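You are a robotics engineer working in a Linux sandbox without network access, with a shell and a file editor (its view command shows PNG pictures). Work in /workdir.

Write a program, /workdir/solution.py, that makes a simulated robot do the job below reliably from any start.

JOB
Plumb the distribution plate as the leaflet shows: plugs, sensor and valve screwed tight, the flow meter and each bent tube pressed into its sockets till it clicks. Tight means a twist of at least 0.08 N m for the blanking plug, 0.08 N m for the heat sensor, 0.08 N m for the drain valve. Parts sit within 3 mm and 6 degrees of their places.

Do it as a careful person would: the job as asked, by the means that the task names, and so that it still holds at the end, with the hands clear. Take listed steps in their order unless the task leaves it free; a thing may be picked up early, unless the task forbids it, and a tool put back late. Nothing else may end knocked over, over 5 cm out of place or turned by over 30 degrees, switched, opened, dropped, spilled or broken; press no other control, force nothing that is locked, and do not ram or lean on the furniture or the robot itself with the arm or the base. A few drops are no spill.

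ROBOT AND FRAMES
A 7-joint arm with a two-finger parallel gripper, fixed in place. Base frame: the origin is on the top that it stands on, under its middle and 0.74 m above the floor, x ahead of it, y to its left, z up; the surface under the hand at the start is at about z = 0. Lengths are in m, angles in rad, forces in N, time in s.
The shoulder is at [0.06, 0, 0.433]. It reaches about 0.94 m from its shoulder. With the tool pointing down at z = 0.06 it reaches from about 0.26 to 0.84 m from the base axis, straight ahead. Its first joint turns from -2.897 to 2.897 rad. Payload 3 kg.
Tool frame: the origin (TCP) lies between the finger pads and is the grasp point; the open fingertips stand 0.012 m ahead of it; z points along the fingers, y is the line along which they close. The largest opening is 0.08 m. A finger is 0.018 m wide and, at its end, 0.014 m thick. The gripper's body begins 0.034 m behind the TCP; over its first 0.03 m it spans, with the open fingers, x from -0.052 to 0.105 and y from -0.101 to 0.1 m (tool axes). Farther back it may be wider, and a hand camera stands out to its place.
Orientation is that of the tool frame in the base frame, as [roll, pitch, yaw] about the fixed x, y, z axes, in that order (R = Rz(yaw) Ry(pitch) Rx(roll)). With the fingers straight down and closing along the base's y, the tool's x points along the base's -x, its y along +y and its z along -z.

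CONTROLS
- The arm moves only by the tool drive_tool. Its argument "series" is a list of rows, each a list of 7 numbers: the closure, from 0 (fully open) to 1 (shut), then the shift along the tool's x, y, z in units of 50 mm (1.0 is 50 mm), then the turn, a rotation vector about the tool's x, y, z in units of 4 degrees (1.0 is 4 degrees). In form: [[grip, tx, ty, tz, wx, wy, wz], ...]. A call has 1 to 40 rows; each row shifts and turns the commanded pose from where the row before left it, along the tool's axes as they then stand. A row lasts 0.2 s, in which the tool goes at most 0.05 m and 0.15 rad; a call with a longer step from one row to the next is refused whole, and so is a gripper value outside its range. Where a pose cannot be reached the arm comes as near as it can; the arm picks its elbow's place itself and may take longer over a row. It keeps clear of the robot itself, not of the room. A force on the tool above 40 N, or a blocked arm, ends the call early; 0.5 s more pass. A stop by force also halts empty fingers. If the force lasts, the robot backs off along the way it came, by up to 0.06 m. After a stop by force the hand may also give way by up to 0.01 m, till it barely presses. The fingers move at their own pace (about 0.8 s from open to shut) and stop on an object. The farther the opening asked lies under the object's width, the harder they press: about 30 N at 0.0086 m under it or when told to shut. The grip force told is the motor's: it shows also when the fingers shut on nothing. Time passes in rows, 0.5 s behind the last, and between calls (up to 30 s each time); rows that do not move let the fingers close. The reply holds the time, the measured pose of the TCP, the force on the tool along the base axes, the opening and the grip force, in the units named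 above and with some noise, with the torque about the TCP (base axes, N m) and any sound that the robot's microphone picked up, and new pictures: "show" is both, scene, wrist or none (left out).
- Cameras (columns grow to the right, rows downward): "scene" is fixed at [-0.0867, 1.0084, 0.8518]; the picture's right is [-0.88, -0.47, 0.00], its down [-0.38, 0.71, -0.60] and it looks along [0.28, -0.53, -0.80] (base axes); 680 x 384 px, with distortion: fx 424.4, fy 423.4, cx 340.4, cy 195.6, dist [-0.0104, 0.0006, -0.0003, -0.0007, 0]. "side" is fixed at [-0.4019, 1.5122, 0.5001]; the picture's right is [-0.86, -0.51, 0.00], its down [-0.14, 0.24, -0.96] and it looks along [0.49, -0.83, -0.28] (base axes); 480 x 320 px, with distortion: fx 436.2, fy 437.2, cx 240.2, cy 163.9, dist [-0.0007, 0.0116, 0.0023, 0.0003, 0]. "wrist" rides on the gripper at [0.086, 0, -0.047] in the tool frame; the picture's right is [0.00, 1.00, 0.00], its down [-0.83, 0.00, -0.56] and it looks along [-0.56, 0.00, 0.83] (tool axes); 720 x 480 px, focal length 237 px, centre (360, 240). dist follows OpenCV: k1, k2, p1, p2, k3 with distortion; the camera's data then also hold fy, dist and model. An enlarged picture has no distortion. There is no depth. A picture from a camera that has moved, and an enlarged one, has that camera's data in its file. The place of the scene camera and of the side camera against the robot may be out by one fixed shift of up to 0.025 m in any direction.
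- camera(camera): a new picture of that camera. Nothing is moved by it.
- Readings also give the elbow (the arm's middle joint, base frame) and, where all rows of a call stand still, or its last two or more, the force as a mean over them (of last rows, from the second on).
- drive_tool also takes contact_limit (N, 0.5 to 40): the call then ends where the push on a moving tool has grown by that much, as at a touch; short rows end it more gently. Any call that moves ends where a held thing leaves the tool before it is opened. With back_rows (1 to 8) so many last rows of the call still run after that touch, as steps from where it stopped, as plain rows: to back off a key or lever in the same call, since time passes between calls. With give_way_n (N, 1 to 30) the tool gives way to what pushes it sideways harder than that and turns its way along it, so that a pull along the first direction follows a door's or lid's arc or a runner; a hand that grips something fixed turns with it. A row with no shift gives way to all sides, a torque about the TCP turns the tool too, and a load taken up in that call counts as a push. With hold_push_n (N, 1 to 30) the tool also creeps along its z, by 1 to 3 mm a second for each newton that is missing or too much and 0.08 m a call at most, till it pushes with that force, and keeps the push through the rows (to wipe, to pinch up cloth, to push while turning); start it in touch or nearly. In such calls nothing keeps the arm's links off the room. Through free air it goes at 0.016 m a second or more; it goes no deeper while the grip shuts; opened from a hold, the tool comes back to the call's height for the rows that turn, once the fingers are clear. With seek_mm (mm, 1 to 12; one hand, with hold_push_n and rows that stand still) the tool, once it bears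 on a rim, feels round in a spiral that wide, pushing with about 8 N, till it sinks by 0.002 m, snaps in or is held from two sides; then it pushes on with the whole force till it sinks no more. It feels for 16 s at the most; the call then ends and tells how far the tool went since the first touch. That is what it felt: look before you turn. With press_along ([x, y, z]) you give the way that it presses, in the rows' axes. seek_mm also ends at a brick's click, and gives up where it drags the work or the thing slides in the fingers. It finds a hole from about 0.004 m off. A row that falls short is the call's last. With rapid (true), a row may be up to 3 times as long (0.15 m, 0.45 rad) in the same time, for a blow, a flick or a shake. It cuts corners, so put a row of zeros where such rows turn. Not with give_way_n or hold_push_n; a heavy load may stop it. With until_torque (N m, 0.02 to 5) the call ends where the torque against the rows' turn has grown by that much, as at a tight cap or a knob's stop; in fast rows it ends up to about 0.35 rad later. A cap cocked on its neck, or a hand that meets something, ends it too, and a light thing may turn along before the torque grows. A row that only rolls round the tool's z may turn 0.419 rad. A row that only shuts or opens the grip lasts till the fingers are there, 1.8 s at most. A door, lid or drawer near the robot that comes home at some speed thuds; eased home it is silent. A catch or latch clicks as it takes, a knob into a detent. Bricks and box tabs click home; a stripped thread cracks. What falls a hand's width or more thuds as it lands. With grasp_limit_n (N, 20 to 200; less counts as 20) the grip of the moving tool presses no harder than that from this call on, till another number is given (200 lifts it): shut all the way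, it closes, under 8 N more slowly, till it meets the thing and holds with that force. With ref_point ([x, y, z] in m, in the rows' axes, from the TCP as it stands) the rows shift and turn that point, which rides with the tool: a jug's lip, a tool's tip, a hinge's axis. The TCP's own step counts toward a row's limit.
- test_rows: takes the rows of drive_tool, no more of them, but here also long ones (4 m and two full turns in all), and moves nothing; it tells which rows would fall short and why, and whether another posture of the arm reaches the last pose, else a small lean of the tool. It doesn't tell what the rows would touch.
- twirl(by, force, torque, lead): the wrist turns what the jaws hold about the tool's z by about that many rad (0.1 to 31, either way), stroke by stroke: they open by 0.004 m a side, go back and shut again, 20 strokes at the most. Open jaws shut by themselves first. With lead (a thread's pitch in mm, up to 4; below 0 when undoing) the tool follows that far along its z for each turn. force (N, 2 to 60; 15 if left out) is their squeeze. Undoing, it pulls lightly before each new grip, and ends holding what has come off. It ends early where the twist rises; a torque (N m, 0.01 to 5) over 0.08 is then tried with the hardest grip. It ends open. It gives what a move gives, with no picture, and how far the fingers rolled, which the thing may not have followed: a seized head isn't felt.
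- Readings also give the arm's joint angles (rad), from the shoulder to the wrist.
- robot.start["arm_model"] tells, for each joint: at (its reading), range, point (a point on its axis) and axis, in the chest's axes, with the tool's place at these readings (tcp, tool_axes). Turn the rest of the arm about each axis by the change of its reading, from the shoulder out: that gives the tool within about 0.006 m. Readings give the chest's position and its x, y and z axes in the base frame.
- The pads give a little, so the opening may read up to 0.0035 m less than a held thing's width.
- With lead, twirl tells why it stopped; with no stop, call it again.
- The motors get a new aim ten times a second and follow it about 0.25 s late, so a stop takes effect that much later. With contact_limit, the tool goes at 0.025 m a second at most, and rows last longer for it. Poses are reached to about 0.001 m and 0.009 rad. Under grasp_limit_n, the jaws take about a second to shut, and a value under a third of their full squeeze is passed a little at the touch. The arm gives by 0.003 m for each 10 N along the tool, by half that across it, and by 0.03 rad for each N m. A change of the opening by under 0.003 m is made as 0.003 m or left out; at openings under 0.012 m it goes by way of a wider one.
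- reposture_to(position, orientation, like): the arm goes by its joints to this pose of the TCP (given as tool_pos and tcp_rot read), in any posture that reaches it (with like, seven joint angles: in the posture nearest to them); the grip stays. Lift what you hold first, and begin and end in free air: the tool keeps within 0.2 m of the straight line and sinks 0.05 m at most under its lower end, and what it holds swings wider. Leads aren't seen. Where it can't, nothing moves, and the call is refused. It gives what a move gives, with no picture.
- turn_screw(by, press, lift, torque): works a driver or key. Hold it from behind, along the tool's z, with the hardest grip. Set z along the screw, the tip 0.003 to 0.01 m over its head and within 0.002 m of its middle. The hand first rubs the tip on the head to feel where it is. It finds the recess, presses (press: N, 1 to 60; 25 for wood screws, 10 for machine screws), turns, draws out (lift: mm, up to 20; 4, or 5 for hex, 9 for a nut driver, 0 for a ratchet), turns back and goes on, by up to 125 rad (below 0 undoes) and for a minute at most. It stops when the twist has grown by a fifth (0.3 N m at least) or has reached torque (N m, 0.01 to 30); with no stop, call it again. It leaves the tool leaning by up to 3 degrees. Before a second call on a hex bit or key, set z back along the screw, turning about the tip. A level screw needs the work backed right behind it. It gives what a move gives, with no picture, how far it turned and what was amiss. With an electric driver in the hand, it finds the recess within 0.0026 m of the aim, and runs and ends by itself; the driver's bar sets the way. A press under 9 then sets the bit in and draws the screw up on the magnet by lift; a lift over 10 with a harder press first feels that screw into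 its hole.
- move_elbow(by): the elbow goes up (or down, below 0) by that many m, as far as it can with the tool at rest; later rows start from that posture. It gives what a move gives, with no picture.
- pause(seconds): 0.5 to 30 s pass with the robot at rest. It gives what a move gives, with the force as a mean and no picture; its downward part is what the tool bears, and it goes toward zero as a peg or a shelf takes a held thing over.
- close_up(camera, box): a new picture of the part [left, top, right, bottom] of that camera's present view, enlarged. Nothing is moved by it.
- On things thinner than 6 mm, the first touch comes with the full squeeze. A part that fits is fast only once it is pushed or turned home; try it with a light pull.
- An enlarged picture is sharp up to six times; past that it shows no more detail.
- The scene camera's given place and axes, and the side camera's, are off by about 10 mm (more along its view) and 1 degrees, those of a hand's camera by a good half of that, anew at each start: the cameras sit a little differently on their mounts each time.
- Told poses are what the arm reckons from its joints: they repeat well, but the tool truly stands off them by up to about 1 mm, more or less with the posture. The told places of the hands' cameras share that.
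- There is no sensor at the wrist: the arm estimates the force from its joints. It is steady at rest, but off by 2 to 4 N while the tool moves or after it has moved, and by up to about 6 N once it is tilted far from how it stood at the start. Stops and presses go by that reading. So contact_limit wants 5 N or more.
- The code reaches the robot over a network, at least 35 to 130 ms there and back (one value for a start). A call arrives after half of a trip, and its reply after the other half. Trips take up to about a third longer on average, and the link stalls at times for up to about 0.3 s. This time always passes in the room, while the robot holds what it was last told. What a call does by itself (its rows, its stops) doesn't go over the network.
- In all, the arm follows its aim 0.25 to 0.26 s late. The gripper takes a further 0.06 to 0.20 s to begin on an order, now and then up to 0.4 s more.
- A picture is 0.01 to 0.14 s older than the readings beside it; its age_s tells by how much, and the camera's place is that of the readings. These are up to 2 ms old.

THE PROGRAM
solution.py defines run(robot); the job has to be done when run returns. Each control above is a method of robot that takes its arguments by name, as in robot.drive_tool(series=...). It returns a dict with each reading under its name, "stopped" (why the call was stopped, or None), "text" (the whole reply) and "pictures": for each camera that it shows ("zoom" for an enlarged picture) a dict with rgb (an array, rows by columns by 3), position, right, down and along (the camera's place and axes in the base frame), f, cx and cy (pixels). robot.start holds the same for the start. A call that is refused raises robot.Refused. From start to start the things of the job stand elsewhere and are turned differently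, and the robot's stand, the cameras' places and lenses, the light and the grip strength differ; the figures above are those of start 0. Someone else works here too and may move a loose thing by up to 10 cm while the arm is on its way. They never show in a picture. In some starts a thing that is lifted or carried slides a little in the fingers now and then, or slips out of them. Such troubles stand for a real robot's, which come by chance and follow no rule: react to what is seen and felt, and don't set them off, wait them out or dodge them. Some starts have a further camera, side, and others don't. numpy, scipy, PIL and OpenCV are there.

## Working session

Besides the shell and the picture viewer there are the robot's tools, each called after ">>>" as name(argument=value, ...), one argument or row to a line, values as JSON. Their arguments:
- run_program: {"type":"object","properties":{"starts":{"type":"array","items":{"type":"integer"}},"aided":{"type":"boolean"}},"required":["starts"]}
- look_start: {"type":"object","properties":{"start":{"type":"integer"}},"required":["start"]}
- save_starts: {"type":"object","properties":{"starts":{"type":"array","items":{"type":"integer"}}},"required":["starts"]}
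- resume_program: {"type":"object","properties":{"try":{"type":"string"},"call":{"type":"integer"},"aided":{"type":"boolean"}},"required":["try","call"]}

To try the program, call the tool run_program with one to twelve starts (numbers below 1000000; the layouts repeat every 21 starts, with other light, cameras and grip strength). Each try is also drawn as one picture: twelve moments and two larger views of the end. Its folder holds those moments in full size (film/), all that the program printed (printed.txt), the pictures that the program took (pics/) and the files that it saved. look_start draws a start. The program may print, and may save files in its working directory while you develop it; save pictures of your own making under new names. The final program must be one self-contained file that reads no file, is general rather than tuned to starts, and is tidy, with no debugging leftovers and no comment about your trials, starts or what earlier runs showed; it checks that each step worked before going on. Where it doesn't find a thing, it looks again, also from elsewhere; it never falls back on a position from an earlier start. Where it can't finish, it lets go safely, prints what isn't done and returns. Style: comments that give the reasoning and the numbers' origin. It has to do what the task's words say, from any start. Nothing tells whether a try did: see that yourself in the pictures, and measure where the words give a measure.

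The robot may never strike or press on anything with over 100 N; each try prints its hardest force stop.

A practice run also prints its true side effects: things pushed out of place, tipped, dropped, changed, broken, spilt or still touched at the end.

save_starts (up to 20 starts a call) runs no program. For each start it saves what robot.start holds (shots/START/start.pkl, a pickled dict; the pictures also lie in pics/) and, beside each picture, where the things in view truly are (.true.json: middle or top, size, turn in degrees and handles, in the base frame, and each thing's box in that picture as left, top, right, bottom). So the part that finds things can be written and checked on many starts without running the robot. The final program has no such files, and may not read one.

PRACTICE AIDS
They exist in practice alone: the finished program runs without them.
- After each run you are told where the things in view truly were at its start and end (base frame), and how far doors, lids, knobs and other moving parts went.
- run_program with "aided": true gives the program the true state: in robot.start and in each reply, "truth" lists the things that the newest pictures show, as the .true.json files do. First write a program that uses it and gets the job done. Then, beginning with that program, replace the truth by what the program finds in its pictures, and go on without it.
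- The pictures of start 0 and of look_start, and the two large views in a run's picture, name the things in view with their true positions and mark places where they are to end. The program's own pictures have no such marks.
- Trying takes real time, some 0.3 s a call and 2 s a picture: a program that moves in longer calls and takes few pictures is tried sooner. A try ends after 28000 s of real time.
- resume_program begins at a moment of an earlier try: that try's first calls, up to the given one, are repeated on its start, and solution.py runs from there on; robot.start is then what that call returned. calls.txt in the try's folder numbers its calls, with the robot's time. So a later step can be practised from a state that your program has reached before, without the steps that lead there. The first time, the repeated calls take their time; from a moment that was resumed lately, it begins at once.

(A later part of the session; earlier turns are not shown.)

```bash
cd /workdir; cat src/30* src/35* src/38*
```

```text
# ------------------------------------------------------------------------------------------------
# Pictures, and the plate as a calibration target
# ------------------------------------------------------------------------------------------------

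# The hand's camera in the tool frame, as the robot's description gives it.
CAMERA = frame(rot(-Y * 0.5962) @ rot(Z * np.pi / 2), [0.086, 0, -0.0475])
FOCAL, CENTRE, PICTURE = 236.6, np.array([360, 240]), np.array([720, 480])
TONE = np.float32([1.5, 0.004, 0.01])


class Seat:
    """How the hand's camera truly sits, and how the arm's error makes pictures drift with their height."""

    def __init__(self, error=np.zeros(8)):
        self.camera, self.drift = CAMERA @ nudge(error), np.r_[error[6:8], 0]

    def place(self, hand):
        pose = hand @ self.camera
        return shifted(pose, self.drift * (pose[2, 3] - 0.12))      # the camera works about 0.12 m up


class View:
    """A picture with the pose of its camera and, for the hand's camera, the hand's pose and opening."""

    def __init__(self, picture, pose, hand=None, opening=OPEN):
        self.rgb, self.f = picture['rgb'], picture['f']
        self.size = np.array(self.rgb.shape[1::-1])
        self.centre = np.array([picture['cx'], picture['cy']]) - 0.5
        self.pose, self.hand, self.opening = pose, hand, opening

    @property
    def eye(self):
        return self.pose[:3, 3]

    # What is derived from the picture is kept in bytes, since dozens of views are held at a time.

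    @cached_property
    def smooth(self):
        return cv2.GaussianBlur(self.rgb, (0, 0), 1.0)

    @cached_property
    def faint(self):
        """The edge energy that barely counts. Blank table fills much of any picture, so its lower quartile is grain."""
        return np.float32(12 * np.percentile(gradients(self.smooth)[1][::4, ::4], 25) + 4)

    @cached_property
    def edges(self):
        """The edge field about a level of 128, and that level as a third channel, which is 0 outside the picture."""
        return cv2.convertScaleAbs(cv2.merge([edge_field(self.smooth, self.faint), np.zeros(self.size[::-1], np.float32)]),
                                   alpha=127, beta=128)

    @cached_property
    def soft_edges(self):
        """The edges blurred by 1.2 mm on the table."""
        return cv2.GaussianBlur(self.edges, (0, 0), 0.0012 * self.f / self.eye[2])

    @cached_property
    def tones(self):
        """Hue in degrees, saturation and value, in steps of TONE, after the table is made a grey of value 1."""
        few = self.smooth[::6, ::6].reshape(-1, 3).astype(np.float32)
        pale = few[np.ptp(few, axis=1) <= np.maximum(0.22 * few.max(1), np.percentile(np.ptp(few, axis=1), 10))]
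        grey = np.median(pale[pale.sum(1) >= np.median(pale.sum(1))], 0)
        return cv2.convertScaleAbs(cv2.cvtColor(self.smooth / (grey + np.float32(1)), cv2.COLOR_RGB2HSV) / TONE)

    def halved(self):
        """The same view with half as many pixels each way."""
        cx, cy = (self.centre + 0.5) / 2
        picture = {'rgb': cv2.resize(self.rgb, None, fx=0.5, fy=0.5, interpolation=cv2.INTER_AREA), 'f': self.f / 2}
        return View({**picture, 'cx': cx, 'cy': cy}, self.pose, self.hand, self.opening)

    def pixels(self, points):
        q = (points - self.eye) @ self.pose[:3, :3]
        return q[..., :2] / np.maximum(q[..., 2:], 1e-3) * self.f + self.centre

    def shows(self, uv, margin=0):
        return ((uv >= margin) & (uv <= self.size - 1 - margin)).all(-1)

    def overhead(self, image, T, xs, ys, z=0.0):
        """The image as it falls on the plane z of frame T, sampled at the evenly spaced xs, ys."""
        grid = np.array([[xs[1] - xs[0], 0, xs[0]], [0, ys[1] - ys[0], ys[0]], [0, 0, z], [0, 0, 1]])
        lens = np.array([[self.f, 0, self.centre[0]], [0, self.f, self.centre[1]], [0, 0, 1]])
        return cv2.warpPerspective(image, lens @ (inv(self.pose) @ T @ grid)[:3], (len(xs), len(ys)),
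                                   flags=cv2.INTER_LINEAR | cv2.WARP_INVERSE_MAP)


def sample(image, uv, how=cv2.INTER_LINEAR):
    """Samples at an (n, m, 2) array of pixels; 0 outside the image."""
    return cv2.remap(image, uv.astype(np.float32), None, how)


def sample_edges(edges, uv):
    """The edge field at the pixels, and 1 for those within the picture."""
    values = sample(edges, uv) * np.float32(1 / 128)
    return values[..., :2] - values[..., 2:], values[..., 2]


def gradients(image):
    """The colour gradient as a vector at twice its angle, and its energy."""
    gx, gy = cv2.Scharr(image, cv2.CV_32F, 1, 0, scale=1 / 32), cv2.Scharr(image, cv2.CV_32F, 0, 1, scale=1 / 32)
    xx, yy, xy = (cv2.transform(product, np.ones((1, 3))) for product in (gx * gx, gy * gy, gx * gy))
    return cv2.merge([xx - yy, 2 * xy]), xx + yy


def edge_field(image, faint):
    """Edges as vectors at twice their angle: as long as 1 for any clear edge, and 0 on average in clutter."""
    vectors, energy = gradients(image)
    return vectors / (energy + faint)[..., None]


def channel_stencil(res, yaw):
    """The blue channels of a plate turned by yaw, drawn at res m a pixel."""
    fine, R = res / 4, rot(Z * yaw)
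    half = np.ceil(abs(R[:2, :2]) @ [0.15, 0.1] / res).astype(int)
    image = np.zeros(8 * half[::-1] + 4, np.uint8)
    at = {n: tuple(np.round((R @ node(n))[:2] / fine + 4 * half + 1.5).astype(int).tolist()) for n in NODES}
    for a, b in CHANNELS:
        cv2.line(image, at[a], at[b], 255, int(2 * CHANNEL_HALF_WIDTH / fine))
    for n in NODES:
        cv2.circle(image, at[n], int(SOCKET_RADIUS / fine), 0, -1)
    return cv2.resize(image, None, fx=0.25, fy=0.25, interpolation=cv2.INTER_AREA).astype(np.float32), half


def match_plate(view, around, reach, yaws, res):
    """Correlates the picture with the channels' pattern near a pose. Gives the score and the pose."""
    rgb = view.rgb.astype(np.float32)
    blue = (rgb[..., 2] - rgb[..., 0]) / (rgb.sum(-1) + 60)
    blue = np.clip(blue - cv2.GaussianBlur(blue, (0, 0), view.f * 0.04), -0.05, 0.1)
    axis = np.arange(-reach - 0.19, reach + 0.19, res)
    top = view.overhead(blue, around, axis, axis, PLATE_TOP)
    top += 0.004 * (np.indices(top.shape).sum(0) % 2)      # a faint chequer keeps blank areas from scoring
    best = -1.0, around
    for yaw in yaws:
        stencil, half = channel_stencil(res, yaw)
        _, score, _, at = cv2.minMaxLoc(cv2.matchTemplate(top, stencil, cv2.TM_CCOEFF_NORMED))
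        if score > best[0]:
            best = score, around @ frame(rot(Z * yaw), [*axis[at + half], 0])
    return best


def search_plate(view):
    """The plate anywhere within the arm's reach."""
    _, rough = match_plate(view, frame(p=[*SHOULDER, 0]), 0.75, np.arange(0, 360, 5) * DEG, 0.005)
    return match_plate(view, rough, 0.02, np.arange(-4, 5) * DEG, 0.002)


def channel_borders():
    """Points on the long sides of the blue channels, with their outward normals."""
    points, normals = [], []
    for a, b in CHANNELS:
        a, b = node(a, PLATE_TOP), node(b, PLATE_TOP)
        along = unit(b - a)
        for s in np.arange(0.002, length(b - a), 0.003):
            for normal in np.cross(Z, along), np.cross(along, Z):
                points.append(a + s * along + CHANNEL_HALF_WIDTH * normal)
                normals.append(normal)
    return np.array(points), np.array(normals)


def measure_channels(view, plate, reach):
    """Finds the channels' borders within reach pixels: model points, pixels and pixel normals."""
    points, normals = channel_borders()
    sight = put(inv(plate), view.eye) - points
    nodes = np.array([node(n)[:2] for n in NODES])
    keep = np.ones(len(points), bool)
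    for height in np.linspace(0, SOCKET_TOP - PLATE_TOP, 5):        # not behind a socket
        passing = (points + sight * height / sight[:, 2:])[:, None, :2]
        keep &= length(passing - nodes).min(1) > SOCKET_RADIUS + 0.0025
    uv = view.pixels(put(plate, points))
    keep &= view.shows(uv, reach + 4)
    points, normals, uv = points[keep], normals[keep], uv[keep]
    if len(points) == 0:
        return points, uv, uv
    along = unit(view.pixels(put(plate, points + 1e-3 * np.cross(normals, Z))) - uv)
    across = along[:, ::-1] * [1, -1]
    across *= np.sign(((view.pixels(put(plate, points + 1e-3 * normals)) - uv) * across).sum(1))[:, None]
    image = view.rgb[..., 2] - np.float32(0.4) * view.rgb[..., 0]
    s = np.arange(-reach - 1, reach + 1.1, 0.5)
    line = uv[:, None] + across[:, None] * s[:, None]
    profile = np.mean([sample(image, line + k * along[:, None]) for k in (-1.5, -0.5, 0.5, 1.5)], 0)
    offset, height = peaks(profile[:, :-2] - profile[:, 2:], s[1:-1])
    good = height > 4
    return points[good], (uv + across * offset[:, None])[good], across[good]


def peaks(curves, s):
    """Place (by a parabola through the top) and height of each row's maximum; 0 high at a row's end."""
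    i = curves[:, 1:-1].argmax(1) + 1
    a, b, c = (curves[np.arange(len(i)), i + k] for k in (-1, 0, 1))
    offset = 0.5 * (a - c) / np.minimum(a - 2 * b + c, -1e-6)
    return s[i] + np.clip(offset, -1, 1) * (s[1] - s[0]), np.where((b >= a) & (b >= c), b, 0)


def misfit(view, plate, marks):
    points, uv, across = marks
    return ((view.pixels(put(plate, points)) - uv) * across).sum(1)


def track_plate(view, plate, reaches, sigma):
    """Fits the plate's pose in one picture; sigma holds its six coordinates near the given pose."""
    step, marks = np.zeros(6), None
    for reach in reaches:
        marks = measure_channels(view, plate @ nudge(step), reach)
        if len(marks[0]) < 20:
            return plate, None
        fit = least_squares(lambda s: np.r_[misfit(view, plate @ nudge(s), marks), s / sigma], step,
                            loss='cauchy', f_scale=reach / 5, x_scale=1e-3)
        step = fit.x
    good = abs(fit.fun[:-6]) < 0.8
    return plate @ nudge(step), [m[good] for m in marks] if good.mean() > 0.5 else None


def adjust(seen, plate, start):
    """The camera's seat and the plate's pose that explain the marks of all pictures best."""
    # The seat is off by some mm and half a degree; the plate is level on the table at z = 0.
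    sigma = np.array([0.005, 0.005, 0.01, 0.009, 0.009, 0.009, 0.005, 0.005, 1, 1, 0.0004, 0.001, 0.001, 1])

    def residuals(x):
        parts, seat = [x / sigma], Seat(x)
        for view, marks in seen:
            view.pose = seat.place(view.hand)
            # A picture's marks share the arm's error of about 0.4 pixels, so they count as six readings.
            parts.append(misfit(view, plate @ nudge(x[8:]), marks) / 0.4 * np.sqrt(6 / max(len(marks[0]), 100)))
        return np.concatenate(parts)

    return least_squares(residuals, start, x_scale=1e-3).x


def calibrate(views, plate):
    """Solves for the camera's true seat on the hand and the plate's pose together."""
    loose, tight = np.array([0.02] * 3 + [0.03] * 3), np.array([0.001] * 3 + [0.003] * 3)
    seen = []
    for view in views:
        score, guess = match_plate(view, plate, 0.03, np.arange(-3, 4) * DEG, 0.002)
        _, marks = track_plate(view, guess, (5, 3, 2), loose)
        if score > 0.35 and marks is not None and len(marks[0]) > 100:
            seen.append((view, marks))
    if len(seen) < 3:
        raise Trouble('the plate shows in too few pictures')
    x = adjust(seen, plate, np.zeros(14))
    seen = []
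    for view in views:                  # with the first estimate, glimpses of the plate count too
        view.pose = Seat(x).place(view.hand)
        _, marks = track_plate(view, plate @ nudge(x[8:]), (6, 3, 2), tight)
        if marks is not None and len(marks[0]) > 30:
            seen.append((view, marks))
    x = adjust(seen, plate, x)
    seat, plate = Seat(x), plate @ nudge(x[8:])
    for view in views:
        view.pose = seat.place(view.hand)
    if len(seen) < 5 or np.median([np.median(abs(misfit(view, plate, marks))) for view, marks in seen]) > 0.8:
        raise Trouble('the pictures of the plate disagree')
    return seat, plate

# ------------------------------------------------------------------------------------------------
# Shapes: boxes and rods that tell distances and hide things, and the lines that show in a picture
# ------------------------------------------------------------------------------------------------


def box(low, high, T=np.eye(4)):
    low, high = np.array(low, float), np.array(high, float)
    return T @ frame(p=(low + high) / 2), abs(high - low) / 2, False


def rod(a, b, radius):
    a, b = np.array(a, float), np.array(b, float)
    along = unit(b - a)
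    return frame(swing(Z, along if along[2] >= 0 else -along), (a + b) / 2), [radius, radius, length(b - a) / 2], True


def spaced(a, b, gap):
    """The middles of equal steps from a to b, none longer than gap."""
    a, b = np.asarray(a, float), np.asarray(b, float)
    n = max(1, int(np.ceil(np.linalg.norm(b - a) / gap)))
    return a + np.multiply.outer((np.arange(n) + 0.5) / n, b - a)


class Shape:
    """A union of boxes and rods."""

    def __init__(self, pieces):
        self.frames, self.half, self.round = (np.array(column) for column in zip(*pieces))
        back = np.array([inv(T) for T in self.frames])
        self.turn, self.offset = back[:, :3, :3].reshape(-1, 3).T, back[:, :3, 3]
        reach = np.einsum('kij,kj->ki', abs(self.frames[:, :3, :3]), self.half)
        self.low, self.high = (self.frames[:, :3, 3] - reach).min(0), (self.frames[:, :3, 3] + reach).max(0)

    def local(self, points):
        return (points @ self.turn).reshape(len(points), -1, 3) + self.offset

    def distance(self, points):
        """Signed distance of each point from the surface."""
        q = abs(self.local(points))
        q[:, self.round, 0] = np.hypot(q[:, self.round, 0], q[:, self.round, 1])
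        q -= self.half
        q[:, self.round, 1] = -1
        return (length(np.maximum(q, 0)) + np.minimum(q.max(2), 0)).min(1)

    def hides(self, points, eye, slack=0.0004):
        """Whether the line from each point to the eye (or to its own) runs through the shape, deeper than slack."""
        origin = self.local(points)
        way = self.local(eye.reshape(-1, 3)) - origin + 1e-12
        half = self.half - slack
        ends = (np.array([-half, half])[:, None] - origin) / way
        enter, leave = ends.min(0).max(2), ends.max(0).min(2)
        a, b = (way[..., :2] ** 2).sum(2), (way * origin)[..., :2].sum(2)
        root = np.sqrt(np.maximum(b * b - a * ((origin[..., :2] ** 2).sum(2) - half[:, 0] ** 2), 0))
        enter = np.where(self.round, np.maximum(enter, (-b - root) / a), enter)
        leave = np.where(self.round, np.minimum(leave, (-b + root) / a), leave)
        return (np.maximum(enter, 0) < np.minimum(leave, 1)).any(1)

    def skin(self, gap):
        """Points all over the surface, at most gap apart."""
        points = []
        for T, half, is_round in zip(self.frames, self.half, self.round):
            grid = np.stack(np.meshgrid(*[np.linspace(-1, 1, int(2 * h / gap) + 2) for h in half]), -1).reshape(-1, 3)
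            grid = grid[abs(grid).max(1) == 1]
            if is_round:
                grid[:, :2] = unit(grid[:, :2]) * abs(grid[:, :2]).max(1, keepdims=True)
            points.append(put(T, grid * half))
        points = np.concatenate(points)
        return points[self.distance(points) > -0.0005]


# A line of an outline is a row of point, tangent and radius. With a radius it stands for one side
# of a round bar, which the eye sees at a place that depends on where it is.
LINE_GAP = 0.002


def lines(points, tangents, radius=0.0):
    tangents = np.broadcast_to(tangents, points.shape)
    return np.concatenate([np.c_[points, tangents, np.full(len(points), r)] for r in sorted({radius, -radius})])


def straight(a, b, radius=0.0):
    return lines(spaced(a, b, LINE_GAP), unit(np.subtract(b, a)), radius)


def circle(centre, radius):
    angle = spaced(0, 2 * np.pi, LINE_GAP / radius)
    out = np.c_[np.cos(angle), np.sin(angle), 0 * angle]
    return lines(centre + radius * out, np.cross(Z, out))


def box_edges(low, high, radius=0.0):
    corners = np.stack(np.meshgrid(*zip(np.add(low, radius), np.subtract(high, radius))), -1).reshape(-1, 3)
    return np.concatenate([straight(a, b, radius) for a in corners for b in corners
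                           if (a != b).sum() == 1 and (b >= a).all()])


class Model:
    """A shape with its outline."""

    def __init__(self, pieces, outline=(np.zeros((0, 7)),)):
        self.shape, self.outline = Shape(pieces), np.concatenate(outline)

    def contour(self, eye):
        """The outline's points and tangents that show from the eye, and how long each looks."""
        points, tangents, radius = self.outline[:, :3], self.outline[:, 3:6], self.outline[:, 6:]
        side = np.cross(tangents, eye - points)
        sine = np.clip(radius / (length(side)[:, None] + 1e-9), -1, 1)
        points = points + radius * (unit(side) * np.sqrt(1 - sine ** 2) + np.cross(unit(side), tangents) * sine)
        seen = ~self.shape.hides(points, eye)
        return points[seen], tangents[seen], (length(side) / length(eye - points))[seen]


def balanced(weight, normals):
    """Weights that let many parallel lines count for less, since any long edge matches them all."""
    return weight / np.sqrt(np.exp(((normals @ normals.T) ** 2 - 1) / 0.15) @ weight + 3)


def turned(profile, at=np.zeros(3)):
    """Pieces and outline of a lathe part, from rows of radius, lower and upper height."""
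    pieces, outline = [], []
    for radius, low, high in profile:
        low, high = at + Z * low, at + Z * high
        pieces.append(rod(low, high, radius))
        outline += [straight(low, high, radius), circle(low, radius), circle(high, radius)]
    return pieces, outline


def bent(corners, radius, bend):
    """Pieces and outline of a tube along right-angled corners, which are rounded with the bend's radius."""
    path = [corners[0]]
    for before, corner, after in zip(corners, corners[1:], corners[2:]):
        u, v = unit(corner - before), unit(after - corner)
        path += [corner + bend * (v - u + u * np.sin(a) - v * np.cos(a)) for a in np.linspace(0, np.pi / 2, 6)]
    path.append(corners[-1])
    spans = list(zip(path, path[1:]))
    return ([rod(a, b, radius) for a, b in spans],
            [straight(a, b, radius) for a, b in spans] + [circle(path[0], radius), circle(path[-1], radius)])


def fingers(opening):
    """The two fingers in the tool frame: the tip as described, the slanting root as it shows in pictures."""
    pieces = []
    for side in 1, -1:
        T = frame(rot(Z * np.pi * (side < 0)), Y * side * opening / 2)
        pieces += [box([-0.009, 0, -0.007], [0.009, 0.014, 0.012], T),
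                   box([-0.0105, -0.006, -0.021], [0.0105, 0.006, 0], T @ frame(rot(X * 0.5), [0, 0.011, -0.005])),
                   box([-0.0105, 0.012, -0.034], [0.0105, 0.027, -0.021], T)]
    return pieces


# The hand's body, the box on its back, the camera with its bracket, and the wrist.
PALM = [box([-0.02, -0.102, -0.11], [0.02, 0.102, -0.034]), box([-0.032, -0.08, -0.11], [0.032, 0.08, -0.06]),
        box([-0.053, -0.016, -0.09], [-0.02, 0.016, -0.043]),
        box([-0.014, -0.014, -0.027], [0.014, 0.014, -0.001], CAMERA),
        box([0.02, -0.014, -0.1], [0.1, 0.014, -0.065]), rod([0, 0, -0.11], [0, 0, -0.16], 0.046),
        rod([0, 0, -0.16], [0, 0, -0.3], 0.058)]

# ------------------------------------------------------------------------------------------------
# Fitting a model's outline to the edges in pictures
# ------------------------------------------------------------------------------------------------


def doubled(normals):
    x, y = normals[..., 0], normals[..., 1]
    return np.stack([x * x - y * y, 2 * x * y], -1) / (x * x + y * y + 1e-12)[..., None]


def edge_curves(model, T, view, hidden, offsets):
    """Samples the edge strength across the model's outline, at offsets in m.

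    Gives the curves, their weights, and how a step of the pose and a shift of the picture move each.
    """
    points, tangents, weight = model.contour(put(inv(T), view.eye))
    uv = view.pixels(put(T, points))
    seen = view.shows(uv, 6) & (put(inv(view.pose) @ T, points)[:, 2] > 0.02)
    seen[seen] = ~hidden(put(T, points[seen]), view)
    points, tangents, weight, uv = points[seen], tangents[seen], weight[seen], uv[seen]
    if len(points) == 0:
        return np.zeros((0, len(offsets))), weight, np.zeros((0, 8))
    across = unit(np.cross(tangents, put(inv(T), view.eye) - points))
    along = view.pixels(put(T, points + 0.0005 * tangents)) - uv
    normal = unit(along[:, ::-1] * [1, -1])
    scale = ((view.pixels(put(T, points + 0.001 * across)) - uv) * normal).sum(1) / 0.001
    line = uv[:, None] + (normal * scale[:, None])[:, None] * offsets[:, None]
    field = np.mean([sample_edges(view.edges, line + k * along[:, None])[0] for k in (-1.2, -0.4, 0.4, 1.2)], 0)
    slopes = np.c_[across, np.cross(points, across), across @ T[:3, :3].T @ view.pose[:3, :2]]
    return (field * doubled(normal)[:, None]).sum(2), weight, slopes


def fit_outline(model, T, views, hidden, sigma, reach=0.002, wobble=0.0005, pivot=np.eye(4)):
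    """Moves the pose till the outline lies on edges, starting with those within about reach.

    sigma tells how well the pose's six coordinates are known, in the frame pivot of the model. The
    arm's error lets each picture but the last one shift by about wobble. Gives the pose and, for each
    view, the edge strength summed along the outline and the most that this sum could be.
    """
    start, shifts = T, np.zeros((len(views), 2))
    back = pivot[:3, :3].T
    in_pivot = np.block([[back, back @ np.cross(pivot[:3, 3], np.eye(3))], [0 * back, back]])
    stiffness = block_diag(in_pivot.T / np.square(sigma) @ in_pivot,
                           np.diag(np.repeat([wobble] * (len(views) - 1) + [1e-6], 2) ** -2))
    for width in np.geomspace(reach, 0.00035, 5):
        offsets = np.linspace(-1, 1, 61) * (3 * width + 2 * wobble)
        parts = [edge_curves(model, T, view, hidden, offsets) for view in views]
        curves, weight, slopes = (np.concatenate(column) for column in zip(*parts))
        owner = np.repeat(np.arange(len(views)), [len(part[1]) for part in parts])
        J = np.zeros((len(owner), 3 + len(views), 2))
        J[:, :3], J[np.arange(len(owner)), 3 + owner] = slopes[:, :6].reshape(-1, 3, 2), slopes[:, 6:]
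        J = J.reshape(len(owner), len(stiffness))
        change = inv(start) @ T
        moved = np.r_[change[:3, 3], rotvec(change[:3, :3]), 0 * shifts.ravel()]
        step = np.r_[np.zeros(6), shifts.ravel()]
        for _ in range(12):
            near = np.maximum(curves, 0) ** 2 * np.exp(-0.5 * ((offsets - (J @ step)[:, None]) / width) ** 2)
            mass = near.sum(1) * (offsets[1] - offsets[0])
            target = near @ offsets / (near.sum(1) + 1e-9)
            # Neighbouring lines share their errors, so ten of them count as one reading.
            w = weight * mass / (mass + 0.0003) / (10 * width ** 2)
            step = np.linalg.solve(J.T @ (J * w[:, None]) + stiffness, J.T @ (w * target) - stiffness @ moved)
        T, shifts = T @ nudge(step[:6]), step[6:].reshape(-1, 2)
    near = np.exp(-0.5 * ((offsets - (J @ step)[:, None]) / 0.0003) ** 2) + 1e-9
    strength = (curves * near).sum(1) / near.sum(1)
    weight = np.concatenate([balanced(part[1], part[2][:, :3]) for part in parts])
    return T, np.bincount(owner, strength * weight, len(views)), np.bincount(owner, weight, len(views))
```

```bash
cd /workdir; cat src/40* src/45* src/55*
```

```text
# ------------------------------------------------------------------------------------------------
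# The parts. Each has its frame between its feet, z up. Sizes were fitted to close pictures.
# ------------------------------------------------------------------------------------------------

TUBE_RADIUS, BEND_RADIUS = 0.00675, 0.0169
STUB = (0.0063, 0, 0.0047)      # the thread of a screwed part
SEATED = 0.0284                 # height of a part's foot once it is home


ROUGH = 1.0                     # the cost of a hold in which the part will shift as the fingers close


class Kind(Model):
    """A sort of part.

    Its colour shows at the points in marks. bars are points and directions along which it has two
    parallel edges, at the distance radius on either side. holds are frames, widths and costs for the
    fingers. turns are the poses that look the same; a part with one foot is round and screwed in.
    """

    def __init__(self, name, pieces, outline, colour, marks, radius, bars, holds, feet, turns):
        super().__init__(pieces, outline)
        self.name, self.colour, self.marks, self.radius = name, colour, np.array(marks), radius
        self.bars, self.holds, self.feet, self.screwed = bars, holds, np.array(feet), len(feet) == 1
        self.turns = np.array([frame(rot(Z * 2 * np.pi * k / turns)) for k in range(turns)])
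        self.middle = (self.shape.low + self.shape.high) / 2
        self.size = length(self.shape.high - self.middle)
        self.skin = self.shape.skin(0.005)

    @cached_property
    def rests(self):
        """The poses in which it stays on a table, from the most upright on.

        These are the faces of its hull from which its weight would not sink if it tipped by 5 degrees.
        """
        downs = ConvexHull(self.skin).equations[:, :3]
        if self.screwed:
            downs[:, :2] = np.outer(length(downs[:, :2]), [0, 1])
        poses = np.array([frame(swing(down + 1e-9 * Y, -Z)) for down in downs])
        poses[:, 2, 3] = -(poses[:, 2, :3] @ self.skin.T).min(1)
        about = self.skin - self.skin.mean(0)
        ups = [Z] + [rot(Z * k * np.pi / 4) @ rot(X * 5 * DEG) @ Z for k in range(8)]
        heights = np.array([-(up @ poses[:, :3, :3] @ about.T).min(1) for up in ups])
        stable = np.flatnonzero(heights[0] < heights.min(0) + 0.00012)
        return poses[spread_out(downs, stable[np.argsort(downs[stable, 2])], 0.3, 8)]

    @cached_property
    def looks(self):
        """Directions all round; for each, 48 contour points with their tangents, and the contour's worth."""
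        k = np.arange(160) + 0.5
        z, angle = 1 - k / 80, k * np.pi * (3 - np.sqrt(5))
        directions = np.c_[np.sqrt(1 - z * z) * np.cos(angle), np.sqrt(1 - z * z) * np.sin(angle), z]
        rows, worth = [], []
        for direction in directions:
            points, tangents, weight = self.contour(self.middle + 0.3 * direction)
            weight = balanced(weight, unit(np.cross(tangents, direction)))
            pick = np.searchsorted(np.cumsum(weight), (np.arange(48) + 0.5) / 48 * weight.sum())
            rows.append(np.r_[points[pick], tangents[pick]])
            worth.append(weight.sum())
        return directions, np.array(rows, np.float32), np.array(worth)


def hold(point, axis, across, width, cost=0.0):
    """A hold: the fingers close across, and the part may still roll about the axis."""
    return frame(np.c_[axis, across, np.cross(axis, across)], point), width, cost


def fitting(name, profile, bore, colour, marks, waists):
    pieces, outline = turned([STUB] + profile)
    outline += [circle(Z * profile[-1][2], bore)] if bore else []
    bars = [bar for radius, low, high in profile if radius > 0.008
            for bar in ((Z * (low + high) / 2, Z), (Z * (low + high) / 2, X), (Z * high, X))]
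    holds = [hold(Z * z, Z, X, width) for z, width in waists]
    # In a narrow gap the fingers can only close along the gap, however the part lies.
    skin = Shape(pieces).skin(0.002)
    for slant in np.array([-90, -68, -45, -22, 22, 45, 68, 90]) * DEG:
        across, _, axis = rot(Y * slant).T
        low, high = (skin @ across).min(), (skin @ across).max()
        holds.append(hold(axis * (skin @ axis).mean() + across * (low + high) / 2, axis, across, high - low, ROUGH))
    return Kind(name, pieces, outline, colour, np.outer(marks, Z), 0.009, bars, holds, [np.zeros(3)], 24)


def feet_frame(a, b):
    """The frame, on the plate, of a part that stands in sockets a and b."""
    a, b = node(a, SEATED), node(b, SEATED)
    return frame(rot(Z * np.arctan2(*(b - a)[1::-1])), (a + b) / 2)


def tube(colour, height, *nodes):
    corners = put(inv(feet_frame(nodes[0], nodes[-1])), [node(nodes[0], SEATED)] +
                  [node(n, SEATED + height) for n in nodes] + [node(nodes[-1], SEATED)])
    pieces, outline = bent(corners, TUBE_RADIUS, BEND_RADIUS)
    marks, bars, holds = [], [], []
    for a, b in zip(corners, corners[1:]):
        along, span = unit(b - a), length(b - a)
        marks += list(spaced(a + along * 0.012, b - along * 0.012, 0.015))
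        bars += [(point, along) for point in spaced(a + along * 0.015, b - along * 0.015, 0.006)]
        if abs(along[2]) < 0.5:                     # the pads keep to the straight part
            side, spots = np.cross(along, Z), [(a + b) / 2 + along * s for s in np.arange(-9, 10) * 0.01
                                               if abs(s) <= span / 2 - BEND_RADIUS - 0.004]
        else:
            side, spots = X, [a * [1, 1, 0] + Z * z for z in height - BEND_RADIUS - np.array([0, 0.004, 0.012, 0.024])
                              if z > 0.015]
        holds += [hold(spot, along, rot(along * roll) @ side, 2 * TUBE_RADIUS)
                  for spot in spots for roll in np.arange(48) * 7.5 * DEG]
    if colour == 'silver':          # its legs mirror whatever they stand on
        marks = [mark for mark in marks if mark[2] > height - 0.001]
    return Kind(colour + ' tube', pieces, outline, colour, marks, TUBE_RADIUS, bars, holds, corners[[0, -1]],
                2 if len(nodes) == 2 else 1)


def flow_meter():
    low, high, rounding = np.array([-0.036, -0.014, 0.0195]), np.array([0.036, 0.014, 0.0414]), 0.0022
    pieces = [box(low + rounding * (1 - axis), high - rounding * (1 - axis)) for axis in (X, Y, Z)]
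    outline = [box_edges(low, high, rounding), circle(Z * 0.0418, 0.0125)]
    for x in -PITCH / 2, PITCH / 2:
        peg = turned([(TUBE_RADIUS, 0, low[2])], X * x)
        pieces, outline = pieces + peg[0], outline + peg[1]
    marks = [[x, 0, 0.031] for x in (-0.028, -0.022, 0.022, 0.028)]
    bars = [(np.array([x, y, z]), X) for x in np.arange(-4, 5) * 0.006 for y, z in ((0, 0.04), (0, 0.021), (0.012, 0.0305))]
    middle, (long, wide, thick) = (low + high) / 2, high - low
    holds = [row for side in (1, -1) for row in
             [hold(middle + X * x + Z * z, X, Y * side, wide) for x in np.arange(-2, 3) * 0.012 for z in (0, 0.005)] +
             [hold(middle, Y, X * side, long, 0.2), hold(middle, X, Z * side, thick, 0.2)]]
    return Kind('flow meter', pieces, outline, 'black', marks, 0.0125, bars, holds, np.outer([-0.5, 0.5], X * PITCH), 2)


PLUG = fitting('blanking plug', [(0.0091, 0.0047, 0.0157)], 0.003, 'steel', [0.008, 0.013], [(0.009, 0.018), (0.012, 0.018)])
SENSOR = fitting('heat sensor', [(0.0085, 0.0047, 0.015), (0.0059, 0.015, 0.028)], 0,
                 'blue', [0.023, 0.026], [(0.009, 0.017), (0.012, 0.017), (0.022, 0.012)])
VALVE = fitting('drain valve', [(0.0096, 0.0047, 0.015), (0.0103, 0.015, 0.0306), (0.0059, 0.0306, 0.0377)], 0.0038,
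                'gold', [0.01, 0.02, 0.03], [(0.018, 0.0206), (0.022, 0.0206), (0.026, 0.0206)])
METER = flow_meter()
TUBES = [('blue', 0.0403, (4, 0), (4, 2)), ('white', 0.0403, (1, 1), (2, 2)), ('red', 0.0403, (0, 3), (1, 3)),
         ('green', 0.0623, (0, 1), (3, 2)), ('gold', 0.0623, (3, 1), (5, 2)),
         ('silver', 0.0843, (2, 3), (5, 1)), ('orange', 0.0843, (0, 2), (1, 2), (1, 0))]

# The leaflet's steps in their order: a sort of part and its place on the plate.
STEPS = ([(kind, frame(p=node(port, SEATED))) for kind, port in
          [(PLUG, (0, 0)), (PLUG, (3, 0)), (PLUG, (5, 3)), (VALVE, (5, 0)), (SENSOR, (2, 0))]] +
         [(METER, feet_frame((3, 3), (4, 3)))] + [(tube(*row), feet_frame(row[2], row[-1])) for row in TUBES])
KINDS = list(dict.fromkeys(kind for kind, _ in STEPS))

# ------------------------------------------------------------------------------------------------
# What stands on the table
# ------------------------------------------------------------------------------------------------


class Thing:
    """A model at a pose."""

    def __init__(self, model, pose):
        self.model, self.pose = model, pose


def distance(things, points, most=0.02):
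    """How far each point is from the things, up to most."""
    flat = points.reshape(-1, 3)
    gap = np.full(len(flat), float(most))
    for thing in things:
        shape = thing.model.shape
        local = put(inv(thing.pose), flat)
        near = np.flatnonzero(((local > shape.low - most) & (local < shape.high + most)).all(1))
        for chunk in batches(near, 4000):
            gap[chunk] = np.minimum(gap[chunk], shape.distance(local[chunk]))
    return gap.reshape(points.shape[:-1])


def clearance(things, points, most=0.02):
    """How far each point is from the things and from the table, up to most."""
    return np.minimum(distance(things, points, most), points[..., 2])


def hides(things, points, eye):
    """Which points the things hide from the eye."""
    behind = np.zeros(len(points), bool)
    for thing in things if len(points) else ():
        back = inv(thing.pose)
        behind |= thing.model.shape.hides(put(back, points), put(back, eye))
    return behind


def screen(things):
    """A test for the points that the things or the hand hide from a view."""
    return lambda points, view: hides([Thing(Model(fingers(view.opening) + PALM[:1]), view.hand), *things], points, view.eye)


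def plate_model():
    pieces, outline = [box([-0.15, -0.1, 0], [0.15, 0.1, PLATE_TOP])], []
    for side in 1, -1:                  # the brackets that hold it down
        pieces += [box([side * 0.15, y - 0.012, 0], [side * 0.166, y + 0.012, 0.003]) for y in (0.07, -0.07)]
    for n in NODES:                     # the rim, and the bore at the bottom of its chamfer
        radius, top, bore, depth = (PORT_RADIUS, PORT_TOP, 0.0057, 0.001) if n in PORTS else \
            (SOCKET_RADIUS, SOCKET_TOP, 0.0071, 0.0018)
        pieces.append(rod(node(n, PLATE_TOP), node(n, top - depth), radius))
        outline += [circle(node(n, top - 0.0004), radius), circle(node(n, top - depth), bore)]
    points, normals = channel_borders()
    return Model(pieces, outline + [lines(points, np.cross(Z, normals))])


def board(size, extra=()):
    low, high = np.array(size) * [-0.5, -0.5, 0], np.array(size) * [0.5, 0.5, 1]
    edges = box_edges(low, high)
    return Model([box(low, high), *extra], [edges[edges[:, 2] > 0]])


def leaflet_model():
    """A sheet that leans back from its foot on the x axis: its edges, panel lines and the view from above."""
    face = frame(rot(X * 62 * DEG))
    along = [(-0.21, 0.21, 0), (-0.2, 0.2, 0.007), (-0.2, 0.2, 0.094), (0.083, 0.185, 0.009), (0.083, 0.185, 0.078)]
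    upward = [(x, 0, 0.15) for x in (-0.21, -0.067, 0.068, 0.21)] + [(x, 0.009, 0.078) for x in (0.083, 0.185)]
    ends = [[[a, y, 0], [b, y, 0]] for a, b, y in along] + [[[x, a, 0], [x, b, 0]] for x, a, b in upward]
    return Model([box([-0.21, 0, -0.16], [0.21, 0.302, 0], face)], [straight(*put(face, pair)) for pair in ends])


PLATE, LEAFLET = plate_model(), leaflet_model()
# The wooden racks lie square to the plate. One has a post that props up the orange tube.
BOARDS = [board([0.184, 0.22, 0.02]), board([0.19, 0.16, 0.02], [rod([0.075, 0.018, 0.02], [0.075, 0.018, 0.084], 0.005)]),
          board([0.2, 0.036, 0.01])]
# The bench ends at a wall, 0.41 m behind the plate's middle.
WALL = Model([box([-2, 0.41, 0], [2, 1, 2])])
# The slab that the robot is bolted to, its pedestal, the robot's foot and its mast, in the base frame.
STAND = Thing(Model([box([-0.25, -0.127, 0.065], [0.15, 0.217, 0.102]), rod([-0.01, 0.045, 0], [-0.01, 0.045, 0.07], 0.125),
                     rod([0.04, 0, 0.1], [0.04, 0, 0.3], 0.095), rod([-0.2, 0.16, 0.1], [-0.2, 0.16, 1], 0.07)]), np.eye(4))

# ------------------------------------------------------------------------------------------------
# Moving through free air
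# ------------------------------------------------------------------------------------------------

NO_LOAD = np.zeros((0, 3))
FINGER_SKIN = Shape(fingers(0.01)).skin(0.005)
PALM_SKIN = np.concatenate([skin[(skin[:, 2] > -0.065) == front] for front in (True, False)
                            for skin in [Shape(PALM).skin(0.01 if front else 0.02)]])


def finger_skin(opening):
    """Points on the fingers at an opening, or at each of many."""
    return FINGER_SKIN + np.multiply.outer(np.asarray(opening) / 2 - 0.005, np.sign(FINGER_SKIN[:, 1:2]) * Y)


def least_gap(things, hands, points, most=0.03):
    """For each hand pose, how near the points that ride on the hand come to anything."""
    hands = np.asarray(hands)
    return clearance(things, points @ hands[:, :3, :3].transpose(0, 2, 1) + hands[:, None, :3, 3], most).min(1)


def wrist_clear(arm, things, postures):
    """Whether wrist and forearm, which reach up to 0.1 m from their middles, touch nothing."""
    return clearance(things, arm.joints.forward(postures)[2], 0.11).min(1) > 0.1


def room_at(arm, things, hands):
    """The joints' room at each pose of the hand; below 0 where the arm cannot be."""
    postures, room = arm.joints.solve(hands)
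    return np.where(wrist_clear(arm, things, postures), room, -1)


def between(poses, gap=0.02):
    """Poses along straight moves, so close that no point of the hand jumps by much more than gap."""
    dense = [poses[0]]
    for A, B in zip(poses, poses[1:]):
        shift, turn = B[:3, 3] - A[:3, 3], rotvec(B[:3, :3] @ A[:3, :3].T)
        n = int((length(shift) + 0.12 * length(turn)) / gap) + 1
        dense += [frame(rot(turn * k / n) @ A[:3, :3], A[:3, 3] + shift * k / n) for k in range(1, n + 1)]
    return dense


def raised(T, height):
    return shifted(T, Z * max(0, height - T[2, 3]))


def travel(arm, goal, things, load=NO_LOAD):
    """Takes the hand up, over and down to the goal, by the lowest way that is clear.

    load holds the points of what is carried. A carried part stays low, so that it would not fall far;
    the empty hand stays above the tallest part, since parts may have been moved since they were seen.
    """
    points = np.r_[PALM_SKIN, finger_skin(arm.width), load]
    hanging = max(-(points @ T[2, :3]).min() for T in (arm.pose, goal))
    lowest = hanging + (0.05 if len(load) else 0.12)
    for height in np.arange(max(lowest, min(arm.pose[2, 3], goal[2, 3])), 0.5, 0.02):
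        here, there = raised(arm.pose, height), raised(goal, height)
        (final, _), room = arm.joints.solve([there, goal])
        (now,), _ = arm.joints.solve([here], arm.posture)
        if room.min() < 0:
            continue
        # Rows are the more exact way, but they let the elbow wander; a move by the joints puts it back.
        swept = np.linspace(now, final, int(abs(final - now).sum() / 0.06) + 2)
        by_joints = (least_gap(things, arm.joints.forward(swept)[0], points).min() >= 0.025 and
                     wrist_clear(arm, things, swept).all())
        if by_joints and not len(load) and go_by_joints(arm, here, there, final, goal):
            return
        path = [here, *arc(here, there)]
        if (least_gap(things, between(path), points).min() >= 0.015 and room_at(arm, things, between(path, 0.06)).min() >= 0
                and arm.reaches(path + [goal])):
            return go(arm, path + [goal])
        if by_joints and len(load) and go_by_joints(arm, here, there, final, goal):
            return
    raise Trouble('no clear way to a pose')


def go(arm, poses, step=0.045):
    """A move that nothing is expected to stop."""
    if not arm.follow(poses, step):
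        raise Trouble(f"the arm was stopped: {arm.reply['stopped']}")


def go_by_joints(arm, here, there, posture, goal):
    if here[2, 3] > arm.pose[2, 3] + 0.002:
        go(arm, [here])
    if not arm.reposture(there, posture):
        return False
    if there[2, 3] > goal[2, 3] + 0.002:
        go(arm, [goal])
    return True
```

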